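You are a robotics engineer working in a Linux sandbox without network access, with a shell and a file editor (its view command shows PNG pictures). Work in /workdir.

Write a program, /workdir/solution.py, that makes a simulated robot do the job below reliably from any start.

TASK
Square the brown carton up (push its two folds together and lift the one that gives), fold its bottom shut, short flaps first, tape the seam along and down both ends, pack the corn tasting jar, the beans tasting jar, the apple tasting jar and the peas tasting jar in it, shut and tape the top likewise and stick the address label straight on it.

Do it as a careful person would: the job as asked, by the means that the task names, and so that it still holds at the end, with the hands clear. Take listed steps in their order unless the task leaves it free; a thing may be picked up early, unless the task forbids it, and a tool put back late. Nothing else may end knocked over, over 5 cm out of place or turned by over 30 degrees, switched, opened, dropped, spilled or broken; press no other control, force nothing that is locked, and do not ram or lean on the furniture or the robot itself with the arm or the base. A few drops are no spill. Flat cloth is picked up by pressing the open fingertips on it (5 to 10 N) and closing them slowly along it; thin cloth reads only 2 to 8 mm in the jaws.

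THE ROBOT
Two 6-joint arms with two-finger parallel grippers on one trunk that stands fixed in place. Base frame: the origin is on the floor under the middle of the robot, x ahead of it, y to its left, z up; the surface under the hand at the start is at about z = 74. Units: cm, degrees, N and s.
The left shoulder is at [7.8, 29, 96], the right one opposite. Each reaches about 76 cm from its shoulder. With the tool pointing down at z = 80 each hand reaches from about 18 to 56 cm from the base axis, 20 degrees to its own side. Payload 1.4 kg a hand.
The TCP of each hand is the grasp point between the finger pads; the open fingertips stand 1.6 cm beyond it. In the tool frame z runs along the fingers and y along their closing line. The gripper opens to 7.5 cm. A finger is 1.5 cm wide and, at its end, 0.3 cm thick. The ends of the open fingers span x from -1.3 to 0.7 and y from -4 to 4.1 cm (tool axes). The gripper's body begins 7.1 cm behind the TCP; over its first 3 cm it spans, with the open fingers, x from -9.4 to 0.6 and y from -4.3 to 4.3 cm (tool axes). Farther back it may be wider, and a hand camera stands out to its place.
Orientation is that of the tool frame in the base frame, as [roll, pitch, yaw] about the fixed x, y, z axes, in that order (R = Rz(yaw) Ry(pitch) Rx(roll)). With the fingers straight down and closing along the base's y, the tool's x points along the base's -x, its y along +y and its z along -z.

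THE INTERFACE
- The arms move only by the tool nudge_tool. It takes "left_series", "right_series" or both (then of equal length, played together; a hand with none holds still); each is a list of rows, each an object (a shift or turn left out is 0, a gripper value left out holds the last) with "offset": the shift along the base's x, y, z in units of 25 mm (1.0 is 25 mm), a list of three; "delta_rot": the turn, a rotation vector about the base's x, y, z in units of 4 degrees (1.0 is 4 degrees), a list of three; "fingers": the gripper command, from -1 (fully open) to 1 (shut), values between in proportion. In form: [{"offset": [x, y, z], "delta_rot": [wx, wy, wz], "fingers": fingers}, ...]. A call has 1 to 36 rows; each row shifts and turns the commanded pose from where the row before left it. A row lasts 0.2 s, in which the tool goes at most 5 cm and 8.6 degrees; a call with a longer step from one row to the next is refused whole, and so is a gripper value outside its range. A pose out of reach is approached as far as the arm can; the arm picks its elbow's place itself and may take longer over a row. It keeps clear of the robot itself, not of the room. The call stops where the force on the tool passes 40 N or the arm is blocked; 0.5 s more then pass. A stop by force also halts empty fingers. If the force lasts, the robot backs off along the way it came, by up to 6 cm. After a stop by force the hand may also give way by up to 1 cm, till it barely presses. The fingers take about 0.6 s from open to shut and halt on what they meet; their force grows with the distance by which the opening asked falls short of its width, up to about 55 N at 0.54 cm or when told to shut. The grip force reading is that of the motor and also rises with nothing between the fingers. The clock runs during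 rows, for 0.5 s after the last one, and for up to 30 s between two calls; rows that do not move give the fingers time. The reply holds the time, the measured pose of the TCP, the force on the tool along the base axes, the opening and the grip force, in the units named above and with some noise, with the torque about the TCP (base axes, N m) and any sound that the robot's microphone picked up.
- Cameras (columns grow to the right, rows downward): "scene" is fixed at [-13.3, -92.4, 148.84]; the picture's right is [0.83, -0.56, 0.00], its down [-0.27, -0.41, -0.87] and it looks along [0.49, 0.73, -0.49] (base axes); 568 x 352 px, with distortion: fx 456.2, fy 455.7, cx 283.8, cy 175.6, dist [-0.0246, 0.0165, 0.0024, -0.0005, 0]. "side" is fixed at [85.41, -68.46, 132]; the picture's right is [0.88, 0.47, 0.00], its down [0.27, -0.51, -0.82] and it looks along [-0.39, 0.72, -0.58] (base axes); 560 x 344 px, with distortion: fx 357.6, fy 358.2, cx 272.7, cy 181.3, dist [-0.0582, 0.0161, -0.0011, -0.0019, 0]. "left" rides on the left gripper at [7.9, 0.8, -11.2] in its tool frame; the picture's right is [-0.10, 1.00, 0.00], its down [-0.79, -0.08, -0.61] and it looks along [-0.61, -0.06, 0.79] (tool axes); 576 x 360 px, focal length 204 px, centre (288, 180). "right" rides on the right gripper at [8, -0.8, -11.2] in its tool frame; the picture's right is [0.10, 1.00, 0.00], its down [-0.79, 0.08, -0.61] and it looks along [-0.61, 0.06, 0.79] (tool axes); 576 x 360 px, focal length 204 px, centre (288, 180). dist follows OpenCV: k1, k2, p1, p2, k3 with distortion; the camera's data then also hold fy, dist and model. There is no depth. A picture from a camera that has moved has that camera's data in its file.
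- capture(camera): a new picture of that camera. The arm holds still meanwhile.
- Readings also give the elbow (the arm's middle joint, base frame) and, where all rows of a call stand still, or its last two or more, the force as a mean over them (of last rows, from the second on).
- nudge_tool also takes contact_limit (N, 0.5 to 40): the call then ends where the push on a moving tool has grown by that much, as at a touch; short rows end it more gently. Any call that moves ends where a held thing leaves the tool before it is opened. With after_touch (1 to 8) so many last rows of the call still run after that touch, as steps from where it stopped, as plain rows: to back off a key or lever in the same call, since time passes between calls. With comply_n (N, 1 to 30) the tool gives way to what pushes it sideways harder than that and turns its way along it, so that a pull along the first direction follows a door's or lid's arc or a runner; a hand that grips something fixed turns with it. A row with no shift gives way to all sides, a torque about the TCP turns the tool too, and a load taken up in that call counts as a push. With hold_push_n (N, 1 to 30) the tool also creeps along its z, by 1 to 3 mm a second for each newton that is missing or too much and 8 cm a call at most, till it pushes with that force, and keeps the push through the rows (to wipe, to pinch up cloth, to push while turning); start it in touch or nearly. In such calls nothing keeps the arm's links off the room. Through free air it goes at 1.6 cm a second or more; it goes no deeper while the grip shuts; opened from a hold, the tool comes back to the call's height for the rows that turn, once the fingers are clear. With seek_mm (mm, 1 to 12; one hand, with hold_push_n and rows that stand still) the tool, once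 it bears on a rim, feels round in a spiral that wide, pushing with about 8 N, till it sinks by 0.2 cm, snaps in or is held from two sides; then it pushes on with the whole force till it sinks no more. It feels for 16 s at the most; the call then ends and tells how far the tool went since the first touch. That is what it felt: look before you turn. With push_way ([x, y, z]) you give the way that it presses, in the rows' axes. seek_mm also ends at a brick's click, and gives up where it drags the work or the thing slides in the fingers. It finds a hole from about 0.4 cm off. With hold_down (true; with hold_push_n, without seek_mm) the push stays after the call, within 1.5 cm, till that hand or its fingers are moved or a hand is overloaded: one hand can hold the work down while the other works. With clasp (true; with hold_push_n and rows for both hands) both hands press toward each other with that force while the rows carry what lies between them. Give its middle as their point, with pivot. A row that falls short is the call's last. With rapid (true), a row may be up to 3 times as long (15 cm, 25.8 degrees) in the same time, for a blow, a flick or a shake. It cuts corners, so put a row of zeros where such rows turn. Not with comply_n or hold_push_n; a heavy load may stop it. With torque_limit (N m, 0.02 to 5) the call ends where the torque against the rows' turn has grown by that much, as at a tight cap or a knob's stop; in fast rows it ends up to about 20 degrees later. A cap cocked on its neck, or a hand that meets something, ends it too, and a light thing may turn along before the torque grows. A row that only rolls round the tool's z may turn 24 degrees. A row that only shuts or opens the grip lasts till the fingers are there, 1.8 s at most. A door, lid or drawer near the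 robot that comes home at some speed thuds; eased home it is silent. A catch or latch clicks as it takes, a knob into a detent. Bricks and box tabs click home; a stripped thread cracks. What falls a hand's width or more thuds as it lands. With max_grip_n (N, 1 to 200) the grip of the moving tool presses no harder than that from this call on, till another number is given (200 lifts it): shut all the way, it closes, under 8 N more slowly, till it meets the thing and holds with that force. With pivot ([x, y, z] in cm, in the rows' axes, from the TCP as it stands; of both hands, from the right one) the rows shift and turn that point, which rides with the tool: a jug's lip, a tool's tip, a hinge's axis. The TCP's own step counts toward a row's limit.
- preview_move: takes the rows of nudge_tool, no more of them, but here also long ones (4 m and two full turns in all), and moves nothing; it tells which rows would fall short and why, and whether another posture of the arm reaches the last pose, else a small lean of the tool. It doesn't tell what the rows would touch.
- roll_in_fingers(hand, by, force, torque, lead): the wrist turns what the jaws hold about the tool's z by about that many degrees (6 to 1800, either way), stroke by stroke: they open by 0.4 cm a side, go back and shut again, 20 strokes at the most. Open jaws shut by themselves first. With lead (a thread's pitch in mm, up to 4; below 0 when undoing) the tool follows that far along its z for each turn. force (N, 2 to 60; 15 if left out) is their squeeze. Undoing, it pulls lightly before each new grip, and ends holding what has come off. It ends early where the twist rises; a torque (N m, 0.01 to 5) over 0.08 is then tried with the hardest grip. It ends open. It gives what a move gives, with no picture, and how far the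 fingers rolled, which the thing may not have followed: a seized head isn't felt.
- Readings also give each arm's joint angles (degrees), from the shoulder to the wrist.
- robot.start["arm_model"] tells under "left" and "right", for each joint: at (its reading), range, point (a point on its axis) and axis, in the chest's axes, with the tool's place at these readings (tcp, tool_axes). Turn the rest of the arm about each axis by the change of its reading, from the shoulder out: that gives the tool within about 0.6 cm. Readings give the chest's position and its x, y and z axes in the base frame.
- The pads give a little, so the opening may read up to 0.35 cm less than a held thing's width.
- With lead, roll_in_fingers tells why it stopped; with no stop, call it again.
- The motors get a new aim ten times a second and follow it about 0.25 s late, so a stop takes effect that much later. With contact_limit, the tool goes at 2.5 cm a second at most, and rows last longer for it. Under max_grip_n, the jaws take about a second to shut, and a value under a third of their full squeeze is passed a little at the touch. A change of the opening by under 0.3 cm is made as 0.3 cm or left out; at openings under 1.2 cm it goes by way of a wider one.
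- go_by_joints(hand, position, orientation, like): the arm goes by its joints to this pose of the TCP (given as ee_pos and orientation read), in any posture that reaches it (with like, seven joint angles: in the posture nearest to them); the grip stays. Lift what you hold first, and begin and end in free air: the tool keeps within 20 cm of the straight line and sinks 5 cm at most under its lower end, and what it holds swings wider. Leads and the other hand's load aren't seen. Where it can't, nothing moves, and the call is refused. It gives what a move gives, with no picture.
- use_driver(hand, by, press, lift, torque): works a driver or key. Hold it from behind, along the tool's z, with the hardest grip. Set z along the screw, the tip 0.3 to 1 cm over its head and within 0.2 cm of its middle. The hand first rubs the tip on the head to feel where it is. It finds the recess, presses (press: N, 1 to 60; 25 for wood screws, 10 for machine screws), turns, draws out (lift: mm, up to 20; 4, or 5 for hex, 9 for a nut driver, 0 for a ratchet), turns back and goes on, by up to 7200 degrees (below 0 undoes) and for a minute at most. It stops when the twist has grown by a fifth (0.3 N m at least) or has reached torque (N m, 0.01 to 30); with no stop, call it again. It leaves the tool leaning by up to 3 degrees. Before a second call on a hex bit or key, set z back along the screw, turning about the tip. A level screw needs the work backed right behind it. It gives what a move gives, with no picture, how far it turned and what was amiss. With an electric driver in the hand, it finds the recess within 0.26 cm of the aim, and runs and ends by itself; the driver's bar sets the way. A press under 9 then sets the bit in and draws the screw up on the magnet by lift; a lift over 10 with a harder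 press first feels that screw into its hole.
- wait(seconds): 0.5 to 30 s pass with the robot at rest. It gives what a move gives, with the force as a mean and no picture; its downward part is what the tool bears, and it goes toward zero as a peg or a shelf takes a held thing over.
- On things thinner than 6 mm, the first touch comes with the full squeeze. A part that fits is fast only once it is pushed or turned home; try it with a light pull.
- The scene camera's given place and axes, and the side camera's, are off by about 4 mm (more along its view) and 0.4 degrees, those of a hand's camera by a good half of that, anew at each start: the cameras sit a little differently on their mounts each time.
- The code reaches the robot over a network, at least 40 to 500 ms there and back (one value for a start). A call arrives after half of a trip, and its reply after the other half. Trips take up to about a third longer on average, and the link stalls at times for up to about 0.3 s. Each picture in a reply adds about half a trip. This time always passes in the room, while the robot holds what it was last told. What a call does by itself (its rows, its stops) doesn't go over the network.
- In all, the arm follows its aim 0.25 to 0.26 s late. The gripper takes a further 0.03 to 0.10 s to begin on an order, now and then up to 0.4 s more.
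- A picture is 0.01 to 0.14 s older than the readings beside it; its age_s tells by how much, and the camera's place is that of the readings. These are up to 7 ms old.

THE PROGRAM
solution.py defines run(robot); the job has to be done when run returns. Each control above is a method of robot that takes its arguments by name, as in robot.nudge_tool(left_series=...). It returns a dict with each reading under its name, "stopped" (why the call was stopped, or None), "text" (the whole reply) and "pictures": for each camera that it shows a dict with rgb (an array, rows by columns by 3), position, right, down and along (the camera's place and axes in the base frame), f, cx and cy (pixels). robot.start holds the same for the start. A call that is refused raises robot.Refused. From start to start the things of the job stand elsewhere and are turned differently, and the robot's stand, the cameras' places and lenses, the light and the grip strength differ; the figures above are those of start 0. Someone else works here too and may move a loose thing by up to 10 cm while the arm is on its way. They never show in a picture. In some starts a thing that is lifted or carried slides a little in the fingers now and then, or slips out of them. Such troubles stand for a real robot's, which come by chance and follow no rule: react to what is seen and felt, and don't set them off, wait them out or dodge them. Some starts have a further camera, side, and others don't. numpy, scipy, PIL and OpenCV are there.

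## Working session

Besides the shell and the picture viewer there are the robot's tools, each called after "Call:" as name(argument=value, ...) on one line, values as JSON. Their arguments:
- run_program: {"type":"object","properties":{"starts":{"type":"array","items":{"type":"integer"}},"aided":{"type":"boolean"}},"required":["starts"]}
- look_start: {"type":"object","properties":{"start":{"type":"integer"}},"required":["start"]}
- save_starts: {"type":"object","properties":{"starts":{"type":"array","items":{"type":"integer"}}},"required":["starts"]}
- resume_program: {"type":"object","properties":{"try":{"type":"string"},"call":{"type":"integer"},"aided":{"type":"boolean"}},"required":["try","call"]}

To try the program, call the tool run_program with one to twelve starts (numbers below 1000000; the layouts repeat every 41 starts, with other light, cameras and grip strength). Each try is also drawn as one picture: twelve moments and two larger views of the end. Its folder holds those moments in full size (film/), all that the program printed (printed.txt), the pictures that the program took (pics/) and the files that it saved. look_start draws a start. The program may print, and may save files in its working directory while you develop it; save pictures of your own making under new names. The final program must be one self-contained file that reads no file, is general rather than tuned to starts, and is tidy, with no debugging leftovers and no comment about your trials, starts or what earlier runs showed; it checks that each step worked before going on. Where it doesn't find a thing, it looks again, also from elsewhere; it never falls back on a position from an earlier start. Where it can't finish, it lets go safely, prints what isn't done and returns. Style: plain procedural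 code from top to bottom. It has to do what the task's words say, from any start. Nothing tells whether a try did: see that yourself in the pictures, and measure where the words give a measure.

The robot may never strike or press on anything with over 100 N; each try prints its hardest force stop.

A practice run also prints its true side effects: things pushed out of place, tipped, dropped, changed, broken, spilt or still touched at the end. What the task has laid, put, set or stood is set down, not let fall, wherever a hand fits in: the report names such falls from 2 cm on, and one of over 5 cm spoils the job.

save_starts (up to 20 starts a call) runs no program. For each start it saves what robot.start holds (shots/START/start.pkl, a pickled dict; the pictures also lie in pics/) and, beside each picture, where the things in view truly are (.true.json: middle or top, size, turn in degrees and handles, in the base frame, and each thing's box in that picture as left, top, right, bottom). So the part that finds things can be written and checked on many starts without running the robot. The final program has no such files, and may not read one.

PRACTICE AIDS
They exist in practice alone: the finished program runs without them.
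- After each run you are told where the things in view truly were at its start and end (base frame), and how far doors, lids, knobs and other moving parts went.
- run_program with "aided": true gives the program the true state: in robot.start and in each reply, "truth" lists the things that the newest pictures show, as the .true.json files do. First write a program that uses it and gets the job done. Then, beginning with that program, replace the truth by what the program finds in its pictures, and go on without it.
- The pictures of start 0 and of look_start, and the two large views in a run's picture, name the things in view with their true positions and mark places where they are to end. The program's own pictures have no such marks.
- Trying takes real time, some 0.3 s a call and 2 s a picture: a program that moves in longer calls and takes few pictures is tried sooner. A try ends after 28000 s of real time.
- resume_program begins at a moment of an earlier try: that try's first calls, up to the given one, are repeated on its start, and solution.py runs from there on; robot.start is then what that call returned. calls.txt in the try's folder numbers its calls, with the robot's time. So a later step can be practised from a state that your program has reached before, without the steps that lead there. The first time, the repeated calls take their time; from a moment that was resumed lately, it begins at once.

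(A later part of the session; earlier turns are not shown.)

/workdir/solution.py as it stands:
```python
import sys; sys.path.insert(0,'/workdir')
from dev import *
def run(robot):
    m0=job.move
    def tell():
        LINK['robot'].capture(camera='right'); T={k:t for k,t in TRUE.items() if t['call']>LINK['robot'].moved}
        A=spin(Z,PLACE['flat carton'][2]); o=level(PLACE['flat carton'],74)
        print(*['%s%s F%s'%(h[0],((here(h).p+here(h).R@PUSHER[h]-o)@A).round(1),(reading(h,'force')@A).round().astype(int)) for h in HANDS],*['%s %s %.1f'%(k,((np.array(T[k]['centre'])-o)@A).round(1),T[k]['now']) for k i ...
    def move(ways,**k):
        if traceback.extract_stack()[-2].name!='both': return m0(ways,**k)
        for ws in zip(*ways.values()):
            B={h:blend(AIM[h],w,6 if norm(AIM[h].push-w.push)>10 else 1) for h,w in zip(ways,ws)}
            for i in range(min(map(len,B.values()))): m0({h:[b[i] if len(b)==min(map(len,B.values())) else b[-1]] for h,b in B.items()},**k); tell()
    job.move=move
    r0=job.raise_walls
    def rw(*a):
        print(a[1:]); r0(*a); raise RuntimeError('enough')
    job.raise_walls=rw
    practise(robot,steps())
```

View /workdir/tmp/a.png

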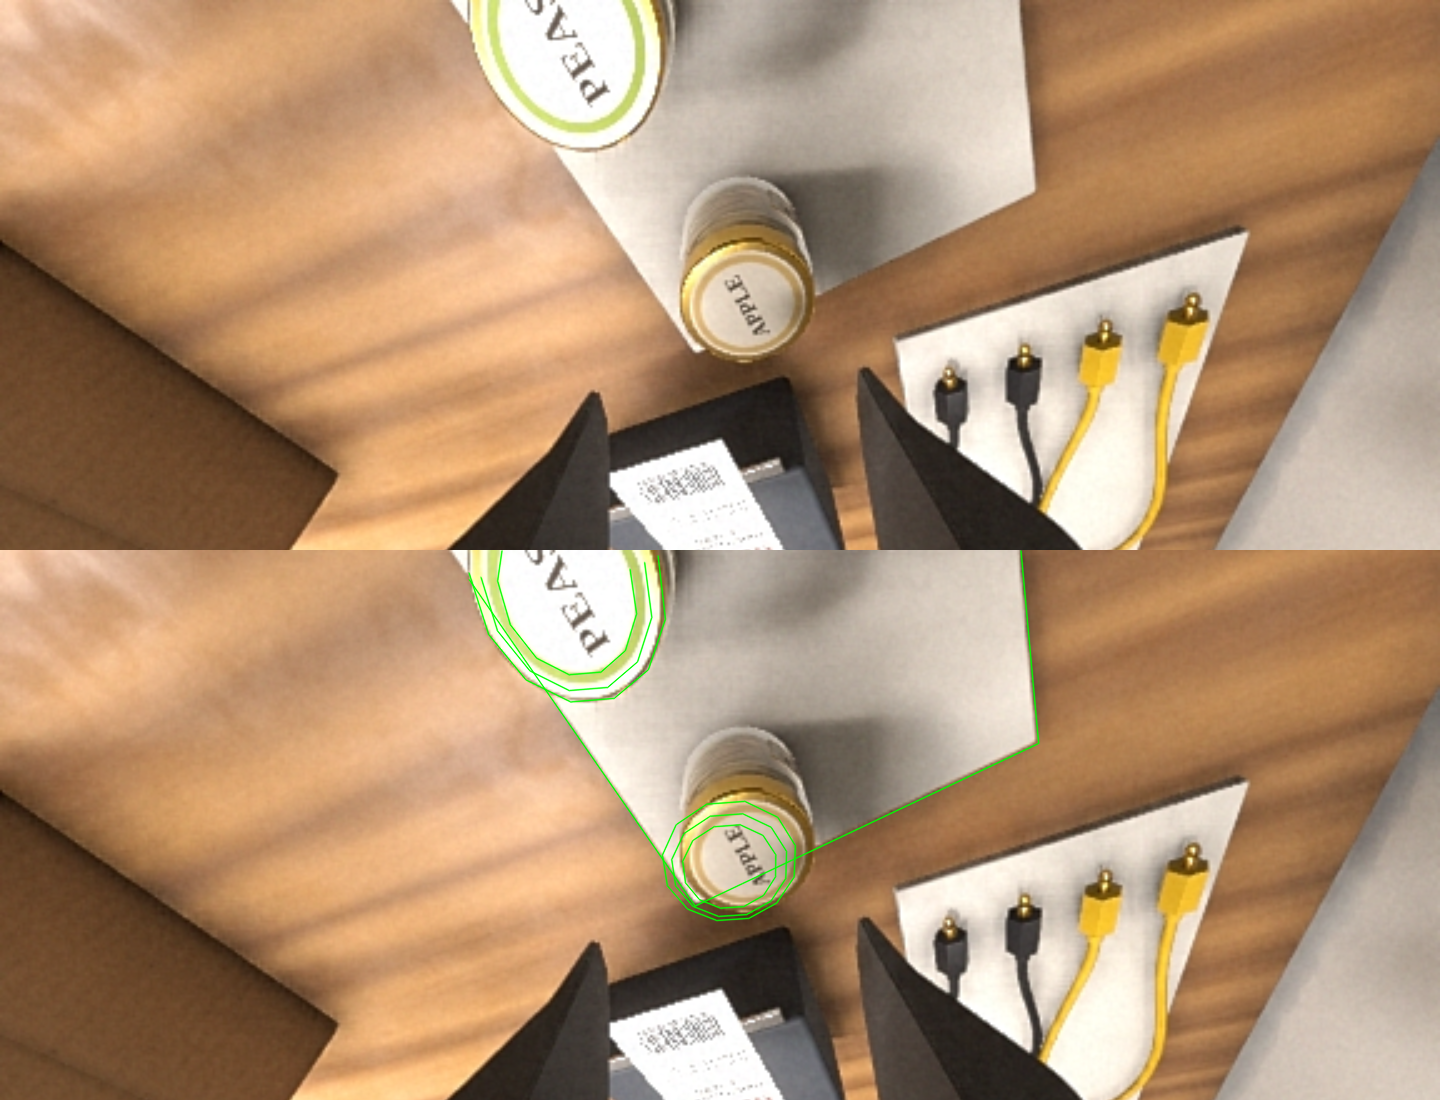

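```bash
cd /workdir && cat tmp/sol_peek.py && cp tmp/sol_peek.py solution.py && cat src/p5_square.py
```

```text
def run(robot):
    print({k:v for k,v in robot.start.items() if 'joint' in k})
    for c in ('scene','side','left','right'):
        try: robot.capture(camera=c)
        except Exception as e: pass
# ---------------------------------------------------------------- squaring the carton and standing it up

def outline(place, half_x, half_y):
    """Points round a rectangle on the table."""
    corners = np.array([(1, 1, 0), (-1, 1, 0), (-1, -1, 0), (1, -1, 0), (1, 1, 0)]) * [half_x, half_y, 0]
    return level(place, TABLE + 0.5) + pieces(corners, 10)[:, 0] @ spin(Z, place[2]).T


def others():
    return solids('table', 'flat carton', 'carton')


PUSHER = {'left': (0.2, -0.3, 1.6), 'right': (0.2, -2, 1.6)}      # the fingertips that push on the folds


def squaring_way(hand, place, angle, force, tilt, lean, height=0.3):
    """The hand at its fold of the flat carton, pushing so hard, while the short walls stand at this angle.

    Once the walls are nearly upright, the right hand's other finger presses on the top, and that holds the carton.
    """
    ex, s = heading(place[2]), SIDE[hand]
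    diagonal = (19 + 13.5 * np.cos(angle * DEG)) * ex + 13.5 * np.sin(angle * DEG) * Z
    crease = level(place, TABLE + 0.35) - np.interp(angle, [58, 88], [16.25, 12.25]) * ex
    lean = np.interp(angle, [65, 94], [lean, {'left': 35, 'right': 10}[hand]])
    if hand == 'left':
        gap, crease = 0, crease + (height + np.interp(angle, [40, 50, 60], [-0.35, 0.4, 1.2])) * Z
        push, at = force * dot(unit(diagonal), ex) * ex - np.interp(angle, [40, 50], [4, 0]) * Z, crease
    else:
        gap, crease = 4, crease + diagonal + np.interp(angle, [30, 70, 94], [height - 0.82, 0, -0.3]) * Z
        on_top = np.interp(angle, [84, 94], [0, 1])
        press = np.interp(angle, [98, 108, 120, 135], [15, 10, 6, 5]) * Z + np.interp(angle, [96, 110], [5, 2]) * ex
        push, at = (on_top - 1) * force * unit(diagonal) - on_top * press, crease - 4 * on_top * ex
    R = spin(ex, tilt) @ tool(place[2] + 90 + 90 * s, lean, -90 * s)
    return way(crease + 0.02 * level(push, 0) - R @ PUSHER[hand], R, gap, push, at)


def squaring_plan(place):
    """How each hand is to be held for squaring the carton at this place, and the room that this leaves."""
    grips, least = {}, 9
    for hand, angles, leans in (('left', [9, 65, 95], (33, 27)), ('right', [9, 50, 70, 95, 136], (25,))):
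        def plan(*grip):
            at = squaring_way(hand, place, 2, 0, *grip)
            return ([shifted(at, (0.6 + up / 5) * SIDE[hand] * heading(place[2]) + up * Z) for up in (8, 5, 0)]
                    + [squaring_way(hand, place, angle, 22 if angle < 20 else 6, *grip) for angle in angles])

        grips[hand], spare = choose(hand, plan, product((-10, 0, 12, 24), leans), others(),
                                    lambda tilt, lean: abs(tilt) / 40 - lean / 40)
        least = min(least, spare)
    return grips, min(least, standing_plan(np.r_[place - 4.5 * heading(place[2]), 90], 'lying')[1])


SAG = 10        # by so much the carton hangs back from the flap that it is lifted by


def standing_ways(state, stance, tilt, facing, half_turn, pitch, nearer):
    """The right hand's way to the uppermost flap, on till the carton hangs from it, down at the work place, and off."""
    if stance == 'lying':
        turn, hinge, deep, after = 0, 6.93 * heading(state[3]) + HINGE[1] * Z, 16, 'on legs'
    else:
        turn, hinge, deep, after = -90, 9.68 * Y + HINGE[0] * Z, 8.9, 'upright'
    origin, axes = carton_frame(state, stance)
    axes, place = axes @ spin(Z, turn), standing_place(after)

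    def grip(origin, axes, bend=0, gap=0):
        return way(origin + axes @ (hinge + 3 * Z), axes @ spin(X, -bend) @ spin(Y, facing * tilt) * [facing, -facing, -1], gap)

    at = grip(origin, axes, pitch, WIDE)
    ways = [shifted(at, -7.5 * at.R[:, 2]), shifted(at, 0.6 * Z), shifted(at, 2.8 * Z - 1.5 * axes[:, 2], 1.2 + pitch / 35)]
    for raised in np.linspace(pitch - SAG, 70, 4):
        height = TABLE + 3 + (deep - hinge[2]) * np.sin(raised * DEG) + hinge[1] * np.cos(raised * DEG)
        ways.append(grip(level(origin + (place - origin) * nearer * raised / 70, height), axes @ spin(X, -raised), SAG))
    down = grip(level(place, STANCES[after][1]), spin(Z, place[2] + turn + half_turn))
    return ways + [shifted(down, 5.5 * Z), down, shifted(down, 6 * Z - 3 * heading(place[2]), 4)]


def standing_plan(state, stance):
    options = product((-10, 0, 12, 24), (1, -1), (0, 180), (20, 35), (0.4, 1))
    grip, spare = choose('right', lambda *grip: standing_ways(state, stance, *grip), options, others(),
                         lambda tilt, facing, half_turn, pitch, nearer: (abs(tilt) + pitch) / 60)
    return standing_ways(state, stance, *grip), spare


def squaring_place(gain):
    """The nearest place with room to square the carton; it is worth moving only for this gain in room."""
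    now = PLACE['flat carton']
    places = np.array([now] + list(product(range(30, 48, 2), range(-32, -3, 2), range(-125, -44, 10))))
    best = -99, now
    for place in places[np.argsort(norm((places - now) * [1, 1, 0.25]))]:
        swept = distance(np.array([outline(p, 17.2, 11.4) for p in np.linspace(now, place, 9)]), others()).min(1)
        spare = min(swept.min() + max(0, 1 - swept[0]), on_table(outline(place, 16.5, 4.5)).min() + 2)
        if spare > best[0]:
            spare = min(spare + 0.3, squaring_plan(place)[1]) + gain * (place == now).all()
            best = max(best, (spare, place), key=lambda result: result[0])
        if best[0] > 1.2:
            break
    return best[1]


def sliding_ways(goal):
    """For each hand, its way to draw the flat carton to the goal with the fingertips pressed on it."""
    now, ways = PLACE['flat carton'], {}
    for hand, spots in (('left', (-14, -9)), ('right', (4, 9, 13))):
        def plan(along, across, twist, lean, roll):
            tips = [level(place, TABLE + 0.9) + spin(Z, place[2]) @ [along, across, 0] for place in np.linspace(now, goal, 5)]
            R = tool(bearing(tips[2] - SHOULDER[hand]) + twist, lean, roll)
            drawn = [way(tip - 1.6 * R[:, 2], R, 0, -7 * Z + 2.3 * unit(tip - last)) for last, tip in zip(tips[:1] + tips, tips)]
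            return [shifted(drawn[0], up * Z) for up in (6, 0.7)] + drawn + [shifted(drawn[-1], up * Z) for up in (0.7, 6)]

        options = product(spots, (-8, -3, 2), (-25, 0, 25), (0, 20, 40, 55), (-50, 0, 50))
        grip, _ = choose(hand, plan, options, others(), other=ways.get('left'),
                         cost=lambda along, across, twist, lean, roll: (abs(across) - abs(along)) / 30 + (lean + abs(roll)) / 200)
        ways[hand] = plan(*grip)
    return ways


def slide_flat(goal):
    ways = sliding_ways(goal)
    for hand in HANDS:
        park(hand)
    for hand in HANDS:
        travel(hand, ways[hand][0])
    if look_again('flat carton', 'right') < 1.5:
        travel('right', ways['right'][0])
        for part, step in ((slice(1, 2), 2), (slice(2, -1), 0.8), (slice(-1, None), 2)):
            move({hand: ways[hand][part] for hand in HANDS}, step=step)
        note('flat carton', goal)
        look_again('flat carton', 'right')


def raise_walls(place, grips, height):
    """Pushes the folds together and lifts the right one; tells whether it gave, stuck or slipped off the finger.

    It only gives to a push along the line between its creases, so both fingertips first feel for the table.
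    """
    def both(angles, forces):
        move({hand: [squaring_way(hand, place, *push, *grips[hand], wanted[hand]) for push in zip(angles, forces)]
              for hand in HANDS}, step=0.7, turn=2.5)
        return norm(fingertip('right') - fingertip('left'))

    def fingertip(hand):
        return here(hand).p + here(hand).R @ PUSHER[hand] - TABLE * Z

    def hands_off(outcome):
        both([2], [1])
        move({hand: [shifted(AIM[hand], 1.5 * Z), shifted(w, 6 * Z)] for hand, w in beside.items()}, step=1.5)
        return outcome

    ex = heading(place[2])
    beside = {hand: shifted(squaring_way(hand, place, 2, 0, *grips[hand], 0), off * ex)
              for hand, off in (('left', -0.6), ('right', 0.8))}
    move({hand: [shifted(w, 1.3 * Z)] for hand, w in beside.items()}, step=1.5)
    move({hand: [way(w.p, w.R, w.gap, -4 * Z)] for hand, w in beside.items()}, step=0.3)
    move({hand: [way(*here(hand)[:2], w.gap, -3 * Z)] for hand, w in beside.items()}, step=0.3)
    wanted = {'left': fingertip('left')[2] - 0.25, 'right': fingertip('right')[2] + height}
    place = level(fingertip('left') + 16.25 * ex, place[2])
    go('right', shifted(beside['right'], wanted['right'] * Z), step=0.3)
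    wanted['right'] += 0.7 * (wanted['right'] - fingertip('right')[2])
    go('right', *[shifted(beside['right'], wanted['right'] * Z - on * ex) for on in (0, 1.6)], step=0.4)
    span = both([2, 2], [8, 9])
    if abs(span - 32.5) > 1.6 or abs(both([9, 9], [22, 22]) - span) > 1.6:
        return hands_off('slipped')
    given = span - both([16, 28, 40], [22, 14, 8])
    if abs(given - 1.9) > 1.3:
        return hands_off('stuck')
    both(range(43, 96, 4), [6] * 14)
    note_carton(np.r_[place - 2.8 * ex, 91, np.zeros(4)], 'lying')
    PLACE['flat carton'] = place
    del SOLID['flat carton']
    return 'gave'


def overbend(place, grip):
    """Bends the corners well past square and holds them there, since they spring back."""
    ex = heading(place[2])
    go('left', shifted(here('left'), -1.2 * ex + 0.3 * Z), step=0.4)
    go('left', shifted(AIM['left'], -ex + 8 * Z), step=2)
    park('left')
    bent = [squaring_way('right', place, angle, 0, *grip) for angle in range(97, 137, 3)]
    go('right', *bent, step=0.8, turn=2.5)
    pause(15)
    eased = [way(w.p, w.R, w.gap, -7 * Z) for w in bent[::-1]]
    go('right', *eased, shifted(bent[0], 2 * ex + 0.5 * Z), shifted(bent[0], 4 * ex + 5 * Z), step=0.8, turn=2.5)
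    note_carton(np.r_[place - 4.5 * ex, 90, np.zeros(4)])


def square_up():
    PLACE['work'] = work_place()
    height, changes = 0.55, [0.2, 0.15, 0.2, 0.1, 0.25, 0.15, 0.2, 0.1]
    for gain in [0.5] + [1.2] * 15:
        goal = squaring_place(gain)
        if (goal != PLACE['flat carton']).any():
            slide_flat(goal)
            continue
        grips, _ = squaring_plan(goal)
        ready = {hand: shifted(squaring_way(hand, goal, 2, 0, *grips[hand]), 1.6 * SIDE[hand] * heading(goal[2]) + 5 * Z)
                 for hand in ('right', 'left')}
        for hand in ready:
            travel(hand, ready[hand])
        if look_again('flat carton', 'right') < 0.7:
            travel('right', ready['right'])
            outcome = raise_walls(PLACE['flat carton'], grips, height)
            if outcome == 'gave':
                overbend(PLACE['flat carton'], grips['right'])
                see_carton('right', loose=2.5, folds=3)
                need(CARTON['state'][3] > 70, 'the carton does not stay square')
                return
            need(changes, 'the carton does not open')
            height = np.clip(height + changes.pop(0) * (1 if outcome == 'stuck' else -1), 0.1, 1)
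    need(False, 'there is no room to square the carton')


def polar(place):
    """How far and which way the place lies from the right shoulder, and how it is turned against that way."""
    out = level(place - SHOULDER['right'], 0)
    return np.array([norm(out), bearing(out), place[2] - bearing(out)])


def clear_place(radius, first, turn, spots=()):
    """A place for the carton on an arc round the right shoulder, as near the first bearing as there is room.

    At the spots, which are given in the carton's axes, a tool or a finger needs room too.
    """
    def worth(place):
        rooms = [distance(level(place, 0) + spin(Z, place[2]) @ spot, others()) - 4 for spot in spots]
        return min(0, distance(outline(place, 9.9, 8.1), others()).min() - 1.5, *rooms) + 0.06 * place[2]

    return max((level(SHOULDER['right'] + radius * heading(a), a + turn) for a in np.arange(first, 0, -0.5)), key=worth)


def work_place():
    """Where the flaps are folded, as (x, y, yaw): within the right hand's reach, and as near the left as can be."""
    for azimuth in range(30, 0, -1):
        place = level(SHOULDER['right'] + 41 * heading(azimuth), -30)
        if distance(outline(place, 9.9, 7.1), others()).min() > 3:
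            break
    return place + max(0, 1 - on_table(outline(place, 9.9, 7.1)).min()) * X


def standing_place(stance):
    return PLACE['work'] if stance == 'on legs' else clear_place(42, 19, -13.5)


def lift_carton(stance):
    """Takes the carton by its uppermost flap and sets it down at its place with that end up."""
    for _ in range(3):
        ways = approach('right', lambda: standing_plan(CARTON['state'], CARTON['stance'])[0], see_from_here)
        go('right', ways[1], step=1.5)
        set_jaws('right', ways[2].gap)
        go('right', ways[2], step=1)
        if set_jaws('right', 0, 6, max_grip_n=25) > 0.12:
            break
        go('right', ways[1], ways[0])
    else:
        need(False, 'the carton\'s flap is not gripped')
    (above, down, clear), state = ways[-3:], np.r_[standing_place(stance), CARTON['state'][3], np.zeros(4)]
    origin, axes = carton_frame(state, stance)
    balls = level(origin, TABLE) + np.array(list(product(range(-8, 9, 4), np.linspace(-5.4, 5.4, 4), (1.5, 8)))) @ axes.T
    hold('right', down, 0.7, origin, balls - np.outer(norm((balls - down.p) * [1, 1, 0]), np.tan(SAG * DEG) * Z), 2.5)
    go('right', *ways[3:-3], step=1.2, turn=5)
    travel('right', above, without=['carton'], step=2, turn=5)
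    for up in (2.7, 2, 1.3, 0.6):
        go('right', shifted(down, up * Z), step=0.6)
        if here('right').p[2] - AIM['right'].p[2] > 0.45:
            break
    del HELD['right']
    note_carton(state, stance)
    release_flap('right', clear)


def find_fallen_carton(stance):
    """It may have fallen back, or on into this stance."""
    goal, before = standing_place(stance), (CARTON['state'], CARTON['stance'])
    fell = dropped(goal[2])
    set_jaws('right', 3, max_grip_n=200)
    go('right', shifted(AIM['right'], -6 * AIM['right'].R[:, 2]), step=1.5)
    SOLID['carton'] = [box(level(fell, TABLE), (15, 15, 22))]
    views, found = [glance('right', level(fell, 82), 36)] + fixed_views(), []
    for guess in (before, (np.r_[level(fell, goal[2] + wrap(fell[2] - goal[2], 180)), 90, np.zeros(4)], stance)):
        note_carton(*guess)
        found.append(fit_carton(views, guess[0], np.array([2, 2, 8, 4, 6, 6, 6, 6]), [0, -28, 28]) + guess[1:])
    note_carton(*max(found, key=lambda result: result[1])[::2])


def stand_up(stance):
    for _ in range(3):
        try:
            lift_carton(stance)
        except Slip:
            find_fallen_carton(stance)
        see_carton('right', loose=2, folds=8)
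        if CARTON['stance'] == stance:
            return draw_carton(standing_place(stance))
    need(False, 'the carton keeps slipping')


def pinch_flap(hand, plan):
    """The hand takes a long flap by the plan's first two waypoints; returns the others."""
    for _ in range(3):
        before, at, *rest = approach(hand, plan, see_from_here)
        go(hand, at, step=1.2)
        if set_jaws(hand, 0, 6, max_grip_n=40) > 0.12:
            return rest
        go(hand, at, before, step=1.2)
    need(False, 'a long flap is not gripped')


def release_flap(hand, clear):
    set_jaws(hand, clear.gap, max_grip_n=200)
    go(hand, clear, step=1.3)


def drawing_ways(flap, goal, folds):
    """The right hand's way down to a long flap, on with it through these folds to the goal (x, y, yaw), and off."""
    def plan(lean):
        ways = []
        for place, fold in zip([*np.linspace(now, goal, 5), goal, goal], [CARTON['state'][4 + flap], *folds]):
            (spot, out, _), turn = flap_spot(flap, fold, 3), spin(Z, place[2] - now[2])
            R = turn @ spin(heading(now[2]), fold if flap == LEFT else -fold) @ tool(now[2], lean)
            ways.append(way(level(place, 0) + turn @ (spot - 0.2 * out - level(now, 0)), R, 0))
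        before, after = (shifted(w, -7 * (w.R @ spin(Y, lean))[:, 2], 4) for w in (ways[0], ways[-1]))
        return [before, shifted(ways[0], gap=4)] + ways + [after]

    now = CARTON['state'][:3]
    return plan(*choose('right', plan, product(range(0, 46, 5)), others(), lambda lean: lean / 30)[0])


def draw_carton(goal, slack=1):
    """Draws the open carton to the goal, unless it is there. A full one would bend the flap in, so that is bent out."""
    empty = any(jar in PLACE for jar in JARS)
    for _ in range(4):
        if (np.abs(CARTON['state'][:3] - goal) < slack * np.array([2, 2, 5])).all():
            return
        folds = [CARTON['state'][4 + RIGHT]] * 4 if empty else [-8, -8, -8, -8, -16, -4]
        *drawn, clear = pinch_flap('right', lambda: drawing_ways(RIGHT, goal, folds))
        go('right', *drawn, step=0.7, turn=3)
        note_carton(np.r_[goal, folded(RIGHT, folds[-1])[3:]])
        release_flap('right', clear)
        see_carton('right', 1.2)
    need(False, 'the carton does not go where it is drawn')
```

Call:
resume_program(try="135_start125", call=363, aided=true)

```text
start 125: the program ran to its end; ended at 649 s after 4 calls; force stops 0; side effects: none; picture: runs/137_start125/film.png
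truly, at the start (base frame, cm): brown carton middle [46.3, -5.1, 74.2], turned -93.0 degrees; corn tasting jar middle [45.8, 28.7, 77.9], turned -170.0 degrees; brown carton inside top [42.3, -4.9, 81.1], turned -93.0 degrees; beans tasting jar middle [36.9, 27.2, 77.9], turned -170.0 degrees; apple tasting jar middle [47.3, 20.3, 77.9], turned -170.0 degrees; peas tasting jar middle [38.4, 18.7, 77.9], turned -170.0 degrees; address label middle [57.9, 15.4, 81.5], turned -86.0 degrees; brown carton left bottom flap middle [38.8, -1.9, 74.8], turned to 0.0 degrees (shut 90.0, open 0.0); brown carton front bottom flap middle [38.3, -4.7, 74.2], turned to 0.0 degrees (shut 90.0, open 0.0); tasting jar board middle [42.1, 23.7, 74.4], turned -170.0 degrees; brown carton back bottom flap middle [37.6, -18.1, 75.0], turned to 0.0 degrees (shut 90.0, open 0.0); brown carton right bottom flap middle [37.8, -20.9, 74.4], turned to -0.0 degrees (shut 90.0, open 0.0); brown carton left wall middle [46.5, -2.3, 74.8], turned to 2.0 degrees (shut 90.0, open 0.0); brown carton back wall middle [45.6, -18.6, 75.0], turned to 178.0 degrees (shut 90.0, open 0.0); brown carton right wall middle [45.4, -21.4, 74.4], turned to 2.0 degrees (shut 90.0, open 0.0); brown carton left top flap middle [54.1, -2.8, 74.8], turned to 0.0 degrees (shut 90.0, open 0.0)
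truly, at the end (base frame, cm): brown carton middle [45.5, -23.9, 78.7], turned -175.0 degrees; corn tasting jar middle [48.3, -13.6, 77.8], turned -34.0 degrees; brown carton inside top [44.9, -17.0, 74.8], turned -175.0 degrees; beans tasting jar middle [36.9, 27.2, 77.9], turned -170.0 degrees; apple tasting jar middle [45.5, 26.9, 77.9], turned -163.0 degrees; peas tasting jar middle [38.4, 18.7, 77.9], turned -170.0 degrees; address label middle [57.9, 15.4, 81.5], turned -86.0 degrees; tasting jar board middle [42.1, 23.7, 74.4], turned -170.0 degrees; label feeder middle [61.2, 15.6, 77.7], turned -86.0 degrees; black hose plug middle [59.2, 29.7, 75.6], turned -34.0 degrees; black hose plug middle [59.1, 33.5, 75.6], turned 39.0 degrees; brown carton front top flap middle [45.5, -23.9, 86.7], turned to 0.0 degrees (shut 90.0, open 0.0); yellow hose plug middle [58.9, 37.3, 75.6], turned -11.0 degrees; brown carton right top flap middle [35.2, -17.8, 86.4], turned to -1.5 degrees (shut 90.0, open 0.0); yellow hose plug middle [58.7, 41.1, 75.6], turned 16.0 degrees; brown carton right wall middle [35.2, -17.8, 78.7], turned to 89.8 degrees (shut 90.0, open 0.0)
truly, parts that move: brown carton left bottom flap turns from 90 (shut) to 0 (open) degrees: 0 at the start, 0 to 104.7 on the way, 89.9 at the end; brown carton front bottom flap turns from 90 (shut) to 0 (open) degrees: 0 at the start, 0 to 90.4 on the way, 90.2 at the end; brown carton back bottom flap turns from 90 (shut) to 0 (open) degrees: 0 at the start, -9.3 to 90.4 on the way, 90.2 at the end; brown carton right bottom flap turns from 90 (shut) to 0 (open) degrees: -0 at the start, -0 to 98 on the way, 89.9 at the end; brown carton left wall turns from 90 (shut) to 0 (open) degrees: 2 at the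 start, 2 to 135 on the way, 89.8 at the end; brown carton back wall turns from 90 (shut) to 0 (open) degrees: 178 at the start, 45 to 178 on the way, 90.2 at the end; brown carton right wall turns from 90 (shut) to 0 (open) degrees: 2 at the start, 2 to 135 on the way, 89.8 at the end; brown carton left top flap turns from 90 (shut) to 0 (open) degrees: 0 at the start, 0 to 0 on the way, 0 at the end
{'left_joint angles': [13.6, 37.9, 0.0, 77.5, 57.4, 92.7, 2.6], 'right_joint angles': [-20.6, -9.8, 0.0, 115.0, 53.0, 88.7, -4.3], "left joints allow a turn about the tool's z of": [120.0, -120.0]}
```

```bash
cd /workdir && cat src/p8_tape.py src/pa_label.py
```

```text
# ---------------------------------------------------------------- taping

ROLLER = np.array([14.2, -5.05, 76.9])      # the middle of the gun's roller, as the gun lies
GUN_BALLS = np.array([level(3.9 * X + Y + 2.8 * heading(a), 76.9) for a in range(0, 360, 60)] + [(9, -3.5, 76.9), (13, -3, 76.9)])
HANDLE = np.array([-9.85, -1.85, 76.6]) + CUBE * [5.35, 1.1, 1.6]       # the corners of its red handle
END = 11.05                                 # from the carton's middle to the roller's, when that is on a short wall


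def frame_of(name):
    return level(PLACE[name], 0), spin(Z, PLACE[name][2])


def gun_in_hand(slid=None):
    """The gun's frame in the tool's, when it has slid along and turned about the tool's axes since it was taken."""
    slid = HELD['right']['slid'] if slid is None else slid
    (offset, turn), swung = HELD['right']['taken'], Rotation.from_rotvec(slid[3:], degrees=True).as_matrix()
    return slid[:3] + swung @ offset, swung @ turn


def holding_gun(origin, axes, force=(0, 0, 0), at=None):
    """The waypoint that puts the gun's frame there."""
    offset, turn = gun_in_hand()
    return way(origin - axes @ turn.T @ offset, axes @ turn.T, 0, force, at)


def gun_frame(w, slid=None):
    offset, turn = gun_in_hand(slid)
    return w.p + w.R @ offset, w.R @ turn


def see_gun():
    """Measures how the gun sits in the fingers: by its edges, or by its red handle if it has slid far; False then."""
    def overlap(slid):
        origin, axes = gun_frame(now, slid)
        hull = cv2.convexHull(project(view, origin + HANDLE @ axes.T).astype(np.float32))
        common = cv2.intersectConvexConvex(hull, red)[0]
        return common / (cv2.contourArea(hull) + cv2.contourArea(red) - common)

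    held, now = HELD.pop('right'), here('right')
    view, HELD['right'] = look('right'), held
    mask = view['tone'][..., 1] - LINK['wood']['right'][1] > 1
    blobs = cv2.findContours(mask.astype(np.uint8), cv2.RETR_EXTERNAL, cv2.CHAIN_APPROX_SIMPLE)[0]
    need(blobs, 'the tape gun is not seen in the hand')
    red = cv2.convexHull(max(blobs, key=cv2.contourArea)).astype(np.float32)
    slid = fit([view], lambda x: placed(KINDS['gun'].shape, *gun_frame(now, x)), held['slid'], [0.4, 0.1, 0.4, 0.7, 4, 0.7])[0]
    if overlap(slid) < 0.6:
        guesses = np.array(list(product(np.arange(-3, 3.1, 0.5), [0], np.arange(-1, 4.1, 0.5), [0], range(-12, 90, 3), [0])))
        slid = max(guesses, key=lambda x: overlap(x) - 0.02 * norm(x[:3]))
    held['slid'], (offset, turn) = slid, gun_in_hand(slid)
    held['balls'][:, :3] = offset + GUN_BALLS @ turn.T
    return abs(slid[4]) < 7 and norm(slid[:3]) < 1.5


def gun_grip():
    """The hand above and at the gun's handle; to pick up a dropped gun it may lean otherwise than for taping."""
    def plan(lean):
        at = way(origin + axes @ [-6, -1.85, 76.1], axes @ tool(0, lean), 4.9)
        return [shifted(at, 9 * Z), at]

    (origin, axes), leans = frame_of('gun'), range(-10, 51, 10) if 'gun home' in PLACE else [30]
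    return plan(*choose('right', plan, product(leans), solids('gun', 'table'), lambda lean: abs(lean - 30) / 60)[0])


def take_gun():
    for _ in range(3):
        above, at = approach('right', gun_grip, lambda hand: look_again('gun', hand))
        go('right', shifted(at, 2.2 * Z), step=1)
        if norm(here('right').p - AIM['right'].p) < 0.9:
            go('right', at, step=0.5)
            if 1.4 < set_jaws('right', 0, 5, max_grip_n=200) < 3:
                break
            set_jaws('right', at.gap)
        go('right', above, step=1.5)
    else:
        need(False, 'the tape gun is not gripped')
    origin, axes = frame_of('gun')
    hold('right', at, 4.1, origin + axes @ [3.5, 0, 76.9], origin + GUN_BALLS @ axes.T, 2.9)
    HELD['right'].update(taken=((origin - at.p) @ at.R, at.R.T @ axes), slid=np.zeros(6))
    PLACE.setdefault('gun home', PLACE['gun'])
    del SOLID['gun']
    go('right', shifted(above, gap=0), step=1.2)


def carry_gun(goal):
    """Takes the gun to the waypoint; it must sit in the fingers before and after as it was taken."""
    if see_gun():
        travel('right', goal, step=3)
        if see_gun():
            return
    raise Slip('the tape gun has slid in the fingers')


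def put_gun_back():
    """A gun that has swung down in the fingers is set on its nose and lowered round that in a loose grip."""
    def nose_down(angle):
        turn = spin(axes[:, 1], angle)
        return holding_gun(nose + turn @ (origin - nose), turn @ axes)._replace(R=axes @ HELD['right']['taken'][1].T)

    PLACE['gun'] = PLACE['gun home']
    origin, axes = frame_of('gun')
    nose = origin + axes @ level(ROLLER, TABLE)
    see_gun()
    travel('right', shifted(nose_down(HELD['right']['slid'][4]), 9 * Z), step=3)
    see_gun()
    swung = max(0, HELD['right']['slid'][4])
    first, touching, *lowered, down = map(nose_down, np.r_[6 + 1.5 * swung, np.linspace(0.8 * swung, 0, 4)])
    go('right', first, step=1.5)
    go('right', touching, step=0.35, turn=1)
    if swung > 4:
        set_jaws('right', 0, max_grip_n=12)
    go('right', *lowered, down, way(down.p, down.R, 0, -2.5 * Z, level(PLACE['gun'], 77)), step=0.35, turn=1)
    del HELD['right']
    AIM['right'] = down
    set_jaws('right', 5.5, max_grip_n=200)
    note('gun', PLACE.pop('gun home'))
    go('right', shifted(AIM['right'], 9 * Z), step=2)


def carton_top():
    return carton_frame()[0] + (HINGE[1] + 0.18) * Z


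def rolling_way(ahead, up, lean, forward=0, down=0):
    """The gun's roller over the seam, so far ahead of and above the middle of the top, pushing forward and down."""
    yaw = CARTON['state'][2]
    roller, axes = carton_top() + ahead * heading(yaw) + up * Z, spin(Z, yaw) @ spin(Y, 90 - lean) @ spin(X, 90)
    return holding_gun(roller - axes @ ROLLER, axes, forward * heading(yaw) - down * Z, roller)


def roll(*spots, step=0.4):
    """Moves the roller through these spots and returns how far ahead and how high it has got."""
    go('right', *[rolling_way(*spot) for spot in spots], step=step, turn=5 * step)
    origin, axes = gun_frame(here('right'))
    return ((origin + axes @ ROLLER - carton_top()) @ carton_frame()[1])[::2]


def steadying_ways(spots, skews, forward, gun_ways):
    """The left hand's way down to press on the top against the gun, a finger on each side of one of these spots."""
    def plan(ahead, aside, skew, lean):
        R, spot = tool(yaw + skew, lean), carton_top() + carton_frame()[1] @ [ahead, aside, 0]
        gap = 3 if aside else 4.7 / np.cos(skew * DEG)
        w = way(spot - R @ [0.6, 0, 1.6], R, gap, forward * heading(yaw) - 26 * Z, spot)
        return [shifted(w, 6.5 * Z), shifted(w, Z)] + [w] * len(gun_ways)

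    yaw, options = CARTON['state'][2], [spot + grip for spot in spots for grip in product(skews, range(20, 66, 5))]
    grip, _ = choose('left', plan, options, others(), lambda ahead, aside, skew, lean: (abs(ahead) + lean / 10) / 10,
                     near=[carton_boxes(np.r_[CARTON['state'][:4], [90] * 4])], other=gun_ways[:1] * 2 + gun_ways)
    return plan(*grip)[:3]


def tape_wall(wall, first, last, force):
    """Rolls along an end wall from one (height, lean) to another, pressing harder till the tape is heard to unroll."""
    down = np.sign(force)
    for force in force + down * np.array([0, 2, 4]):
        roll((wall, *first), (wall, *first, 0.75 * force))
        ahead, _ = roll((wall, first[0] - down / 2, first[1], force, down), (wall, *last, force, down))
        if heard('rip') and abs(ahead - wall) < 1.5:
            return ahead, force
        roll((wall, *last), (1.15 * wall, *last), (1.15 * wall, *first), step=0.8)
    need(False, 'the tape does not stick to an end of the carton')


def tape_far_end():
    """Sticks the tape on the far wall and rolls it up and over the rim; returns how far ahead that wall is felt."""
    roll((END + 2.5, -1, 28), (END + 2, -5.7, 19), step=1.5)
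    wall, force = tape_wall(END, (-5.7, 17), (-1.3, 24), -6.5)
    for up in np.arange(-0.9, 1.6, 0.35):
        ahead, height = roll((END, up, 25, 0.8 * force, -1))
        if wall - ahead > 0.3:
            break
    over = height + 1.8 - np.sqrt(1.44 - (1.2 - np.clip(wall - ahead, 0, 1.2)) ** 2)
    for lift in (0.2, 0.6, 1.0):
        if roll((wall - 1, over + lift, 26, -3), (wall - 2.3, over + lift, 26, -2, 6))[0] < wall - 1.3:
            return wall
    need(False, 'the tape gun does not get over the carton\'s rim')


def tape_near_end(wall):
    """Rolls the tape over the near rim and down the wall, and tips the gun till its blade cuts."""
    over = roll((wall + 3, 1.2, 51, -1.5, 9))[1]
    roll((wall + 1.6, over, 51, -1.5, 6))
    over = np.clip(over, 0.5, 1.7)
    wall, force = tape_wall(wall, (over - 3, 51), (over - 7.3, 49), 8.5)
    for lean in range(44, 25, -3):
        roll((wall, over - 7.2, lean, 0.9 * force, 1))
        if heard('snap'):
            roll((wall, over - 7, lean), (wall - 2.5, over - 7, lean - 4), (wall - 2.5, 2, 28), step=1)
            return
    need(False, 'the tape is not cut')


def run_tape():
    first = [rolling_way(END + 2.5, 3.5, 33), rolling_way(END, -5, 17, -8), rolling_way(5, 1.2, 24, 0, 14)]
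    steady = approach('left', lambda: steadying_ways(product((-3, -4.5, -6), [0]), range(-50, 1, 10), 3, first), see_from_here)
    go('left', *steady[1:], step=0.5)
    note_carton(np.r_[CARTON['state'][:4], [90] * 4])
    carry_gun(rolling_way(END + 2.5, 3.5, 33))
    see_from_here(None, 2)
    wall = tape_far_end() - 2 * END
    roll((7.5, 1.2, 25, -1.5, 11), (5, 1.2, 24, -1.5, 14))
    go('left', *steady[1::-1], step=1.2)
    park('left')
    roll((-4, 1.2, 36, -1.5, 14), (-6, 1.2, 51, -1.5, 9))
    last = [rolling_way(-6, 1.2, 51), rolling_way(-END, -5, 51, 8), rolling_way(-END, -5, 30, 8)]
    steady = steadying_ways(product((1, 3, 5), (2, 3.5)), range(-80, 1, 10), -3, last)
    travel('left', steady[0])
    go('left', steady[1], step=1.5)
    go('left', steady[2], step=0.35)
    tape_near_end(wall)
    CARTON['taped'] = True
    note_carton(np.r_[CARTON['state'][:4], [90] * 4])
    go('left', *steady[1::-1], step=1.2)
    park('left')


def tape_shown(views, start, end, out):
    """How much more orange than the card beside it each stretch of this line is, on the face that looks out so.

    A stretch that no view shows gets NaN.
    """
    origin, axes = carton_top(), carton_frame()[1]
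    points = origin + (np.linspace(start, end, 6)[:, None] + np.outer([-0.6, 0, 0.6, -5.6, -4.8, 4.8, 5.6], Y)) @ axes.T
    shown = np.full(6, np.nan)
    for view in views:
        pixels = project(view, points)
        seen = (sample(view['clear'], pixels) > 990) & (unit(view['at'] - points) @ axes @ out > 0.2)
        orange = sample(view['tone'], pixels)[..., 1:].sum(-1)
        if seen[:, 3:].sum() > 3:
            shown = np.fmax(shown, np.where(seen, orange, np.nan)[:, :3].min(1) - np.median(orange[:, 3:][seen[:, 3:]]))
    return shown


def seam_is_taped():
    """Whether the tape shows along the top and down the near end; the far end is heard to stick."""
    views = []
    for back, turn in ((9.85, -15), (0, 15), (5, -45)):
        views += [glance('right', carton_top() - back * heading(CARTON['state'][2]), 22, turn)] + fixed_views()
        see_carton('right', 0.7, 0, views)
        shown = np.r_[tape_shown(views, -8 * X, 8 * X, Z), tape_shown(views, (-9.85, 0, -1.2), (-9.85, 0, -3), -X)]
        if (shown > 0.5).all():
            break
    return not (shown < 0.5).any()


def taping_place():
    """The right wrist only gets round both ends of the carton if that stands just so."""
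    radius, turn = (43.5, -20.5) if CARTON['stance'] == 'on legs' else (44.3, -14.5)
    return clear_place(radius, 30, turn, carton_top() * Z + [(14.3, 0, -3.5), (18.2, 0, 5.5), (1.5, 8.8, -4)])


def regain_gun():
    """After a slip: takes the left hand off the carton, and picks the gun up if it has fallen."""
    if 'right' in HELD and reading('right', 'grip_width') < 1.4:
        axes = gun_frame(here('right'))[1]
        note('gun', level(dropped(), bearing(axes[:, 0] - axes[:, 1] * axes[2, 0])))
    if AIM['left'].push.any():
        go('left', shifted(AIM['left'], 6.5 * Z), step=1.2)
    if not CARTON['taped']:
        note_carton(folded([LEFT, RIGHT], 55))
    park('left')
    if 'right' not in HELD:
        glance('right', level(PLACE['gun'], TABLE), 32)
        look_again('gun', 'right')
        take_gun()


def tape_seam():
    for _ in range(6):
        try:
            if 'gun home' in PLACE:
                regain_gun()
            else:
                shift_carton(taping_place())
                take_gun()
                run_tape()
            put_gun_back()
        except Slip:
            continue
        if CARTON['taped']:
            if seam_is_taped():
                return
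            note_carton(folded([LEFT, RIGHT], 75), CARTON['stance'])
            see_from_here('right', [3, 15, 3, 15])
    need(False, 'the seam is not taped')
# ---------------------------------------------------------------- labelling

LABEL = block((0, 0, 0), (5, 3, 0.01))
DROOP = 8       # by so much a pinched label hangs below the line of the fingers


def label_spot():
    """Where the label belongs, as (x, y, yaw): on the left half of the top, along the seam."""
    return CARTON['state'][:3] + 3.3 * heading(CARTON['state'][2] + 90)


def label_way(tip, yaw, tilt, skew, roll, gap=0):
    """The left hand with its fingertips above and below the near end of a label that slopes down by tilt."""
    R = spin(Z, yaw) @ spin(Y, tilt) @ tool(skew, 90, roll)
    return way(tip - R @ [-0.3, 0, 1.6], R, gap)


def peeling_ways(*grip):
    yaw = PLACE['label'][2]
    at = label_way(level(PLACE['label'], 81.7) - 3.4 * heading(yaw), yaw, *grip, 4)
    lifted = [shifted(at, up * Z - back * heading(yaw), 0) for back, up in ((2, 2), (4, 6), (4, 11))]
    return [shifted(at, -5 * at.R[:, 2]), at] + lifted


def laying_ways(place, tilt, *grip):
    """The way from above the place, down about the label's far edge till it lies there, and out from under it."""
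    ex, far_edge = heading(place[2]), level(place, carton_top()[2]) + 5 * heading(place[2])
    laid = [label_way(far_edge + 8.35 * (np.sin(slope) * Z - np.cos(slope) * ex), place[2], tilt, *grip)
            for slope in np.linspace(tilt + DROOP, 6, 4) * DEG]
    clear = [shifted(laid[-1], up * Z - back * ex, 1.3) for back, up in ((0, 0.4), (3.5, 0.6), (5, 5))]
    return [label_way(far_edge - 8.35 * ex + 9 * Z, place[2], tilt - 20, *grip), shifted(laid[0], 1.5 * Z)] + laid + clear


def label_grips():
    """How the left hand is to be held (tilt, skew, roll) at the feeder and over the carton."""
    found = []
    for grip in product(range(-60, 31, 15), (90, -90)):
        peel, peel_room = choose('left', peeling_ways, [(tilt, *grip) for tilt in range(15, 61, 5)], solids('label'),
                                 lambda tilt, *_: tilt / 60, near=[SOLID['label']])
        lay, lay_room = choose('left', lambda *grip: laying_ways(label_spot(), *grip),
                               [(tilt, *grip) for tilt in range(20, 41, 5)], solids('carton'),
                               lambda tilt, *_: tilt / 60, near=[SOLID['carton']])
        found.append((min(peel_room, lay_room, 1) - abs(grip[0]) / 100 - peel[0] / 200, peel, lay))
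    return max(found)[1:]


def see_label(views, middle, yaw, slope, loose):
    """Where (x, y, yaw) the label is that should be there and slope so, and how well it is seen."""
    def model(x):
        return placed(LABEL, x[:3], spin(Z, x[3]) @ spin(Y, x[4]))

    x, score = fit(views, model, np.r_[middle, yaw, slope], [0.5, 0.5, 0.3 * loose, 4, 3 * loose])
    return level(x, x[3]), score


def fetch_label():
    """Peels the label off and holds it over the carton; returns the ways that lay it there."""
    for _ in range(3):
        _, at, *lifted = approach('left', lambda: peeling_ways(*label_grips()[0]), lambda hand: look_again('label', hand))
        peel, grip = label_grips()
        go('left', at, step=1)
        set_jaws('left', 0, 5, max_grip_n=200)
        go('left', *lifted, step=0.6)
        free_end = spin(Z, PLACE['label'][2]) @ spin(Y, peel[0] + DROOP) @ (7.5 * X)
        hold('left', at, 0, at.p, [at.p + free_end], 2.7)
        aimed, slope = label_spot(), grip[0] - 20 + DROOP
        travel('left', laying_ways(aimed, *grip)[0], step=3)
        middle = AIM['left'].p + AIM['left'].R @ [-0.3, 0, 1.6] + spin(Z, aimed[2]) @ spin(Y, slope) @ (3.4 * X)
        del HELD['left']
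        SOLID['held label'] = [box(middle, [5, 3, 2], spin(Z, aimed[2]))]
        views = [glance('right', middle, 24, turn) for turn in (0, 50)] + fixed_views()
        del SOLID['held label']
        seen, score = see_label(views, middle, aimed[2], slope, 1)
        if score > 0.3:
            see_carton(None, 0.7, 1, views)
            return laying_ways(label_spot() - seen + level(middle, aimed[2]), *grip)[1:]
    need(False, 'the label is not gripped')


def rubbing_ways(start, end, gap, turns):
    """The right hand's way down on the label, along it and up."""
    def plan(turn, lean):
        R = tool(place[2] + turn, lean)
        spots = [level(place, carton_top()[2]) + along * heading(place[2]) for along in (start, end)]
        first, last = (way(spot - R @ [0.6, 0, 1.6], R, gap, -9 * Z, spot) for spot in spots)
        return [shifted(first, 4 * Z), shifted(first, 0.7 * Z), first, last, shifted(last, 0.7 * Z), shifted(last, 4 * Z)]

    place = label_spot()
    return plan(*choose('right', plan, product(turns, range(15, 56, 5)), others(),
                        lambda turn, lean: (abs(turn) + abs(lean - 50)) / 100, near=[SOLID['carton']], other=[AIM['left']])[0])


def stick_label():
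    *laid, opened, out, clear = fetch_label()
    go('left', *laid, step=0.4)
    above, *pressed, _, _ = rubbing_ways(3, 2, 2.5, range(0, 106, 15))
    travel('right', above)
    go('right', *pressed, step=0.6)
    go('left', opened, opened, opened, out, step=0.4)
    go('left', clear, step=1)
    go('right', shifted(pressed[-1], 0.7 * Z), above, step=1)
    park('left')
    for gap, start, end in ((3.6, 2, -4.4), (3.6, 4.4, -1), (1.2, 4.4, -4.4)):
        ways = rubbing_ways(start, end, gap, (0, 15))
        travel('right', ways[0])
        go('right', *ways[1:], step=0.5)
    views = [glance('right', carton_top(), 24)] + fixed_views()
    see_carton('right', 0.7, 1, views)
    aimed = label_spot()
    seen, score = see_label(views, level(aimed, carton_top()[2]), aimed[2], 0, 0)
    need(score > 0.3 and (np.abs(seen - aimed) < [1.5, 1.5, 6]).all(), 'the label does not lie straight on the carton')
```

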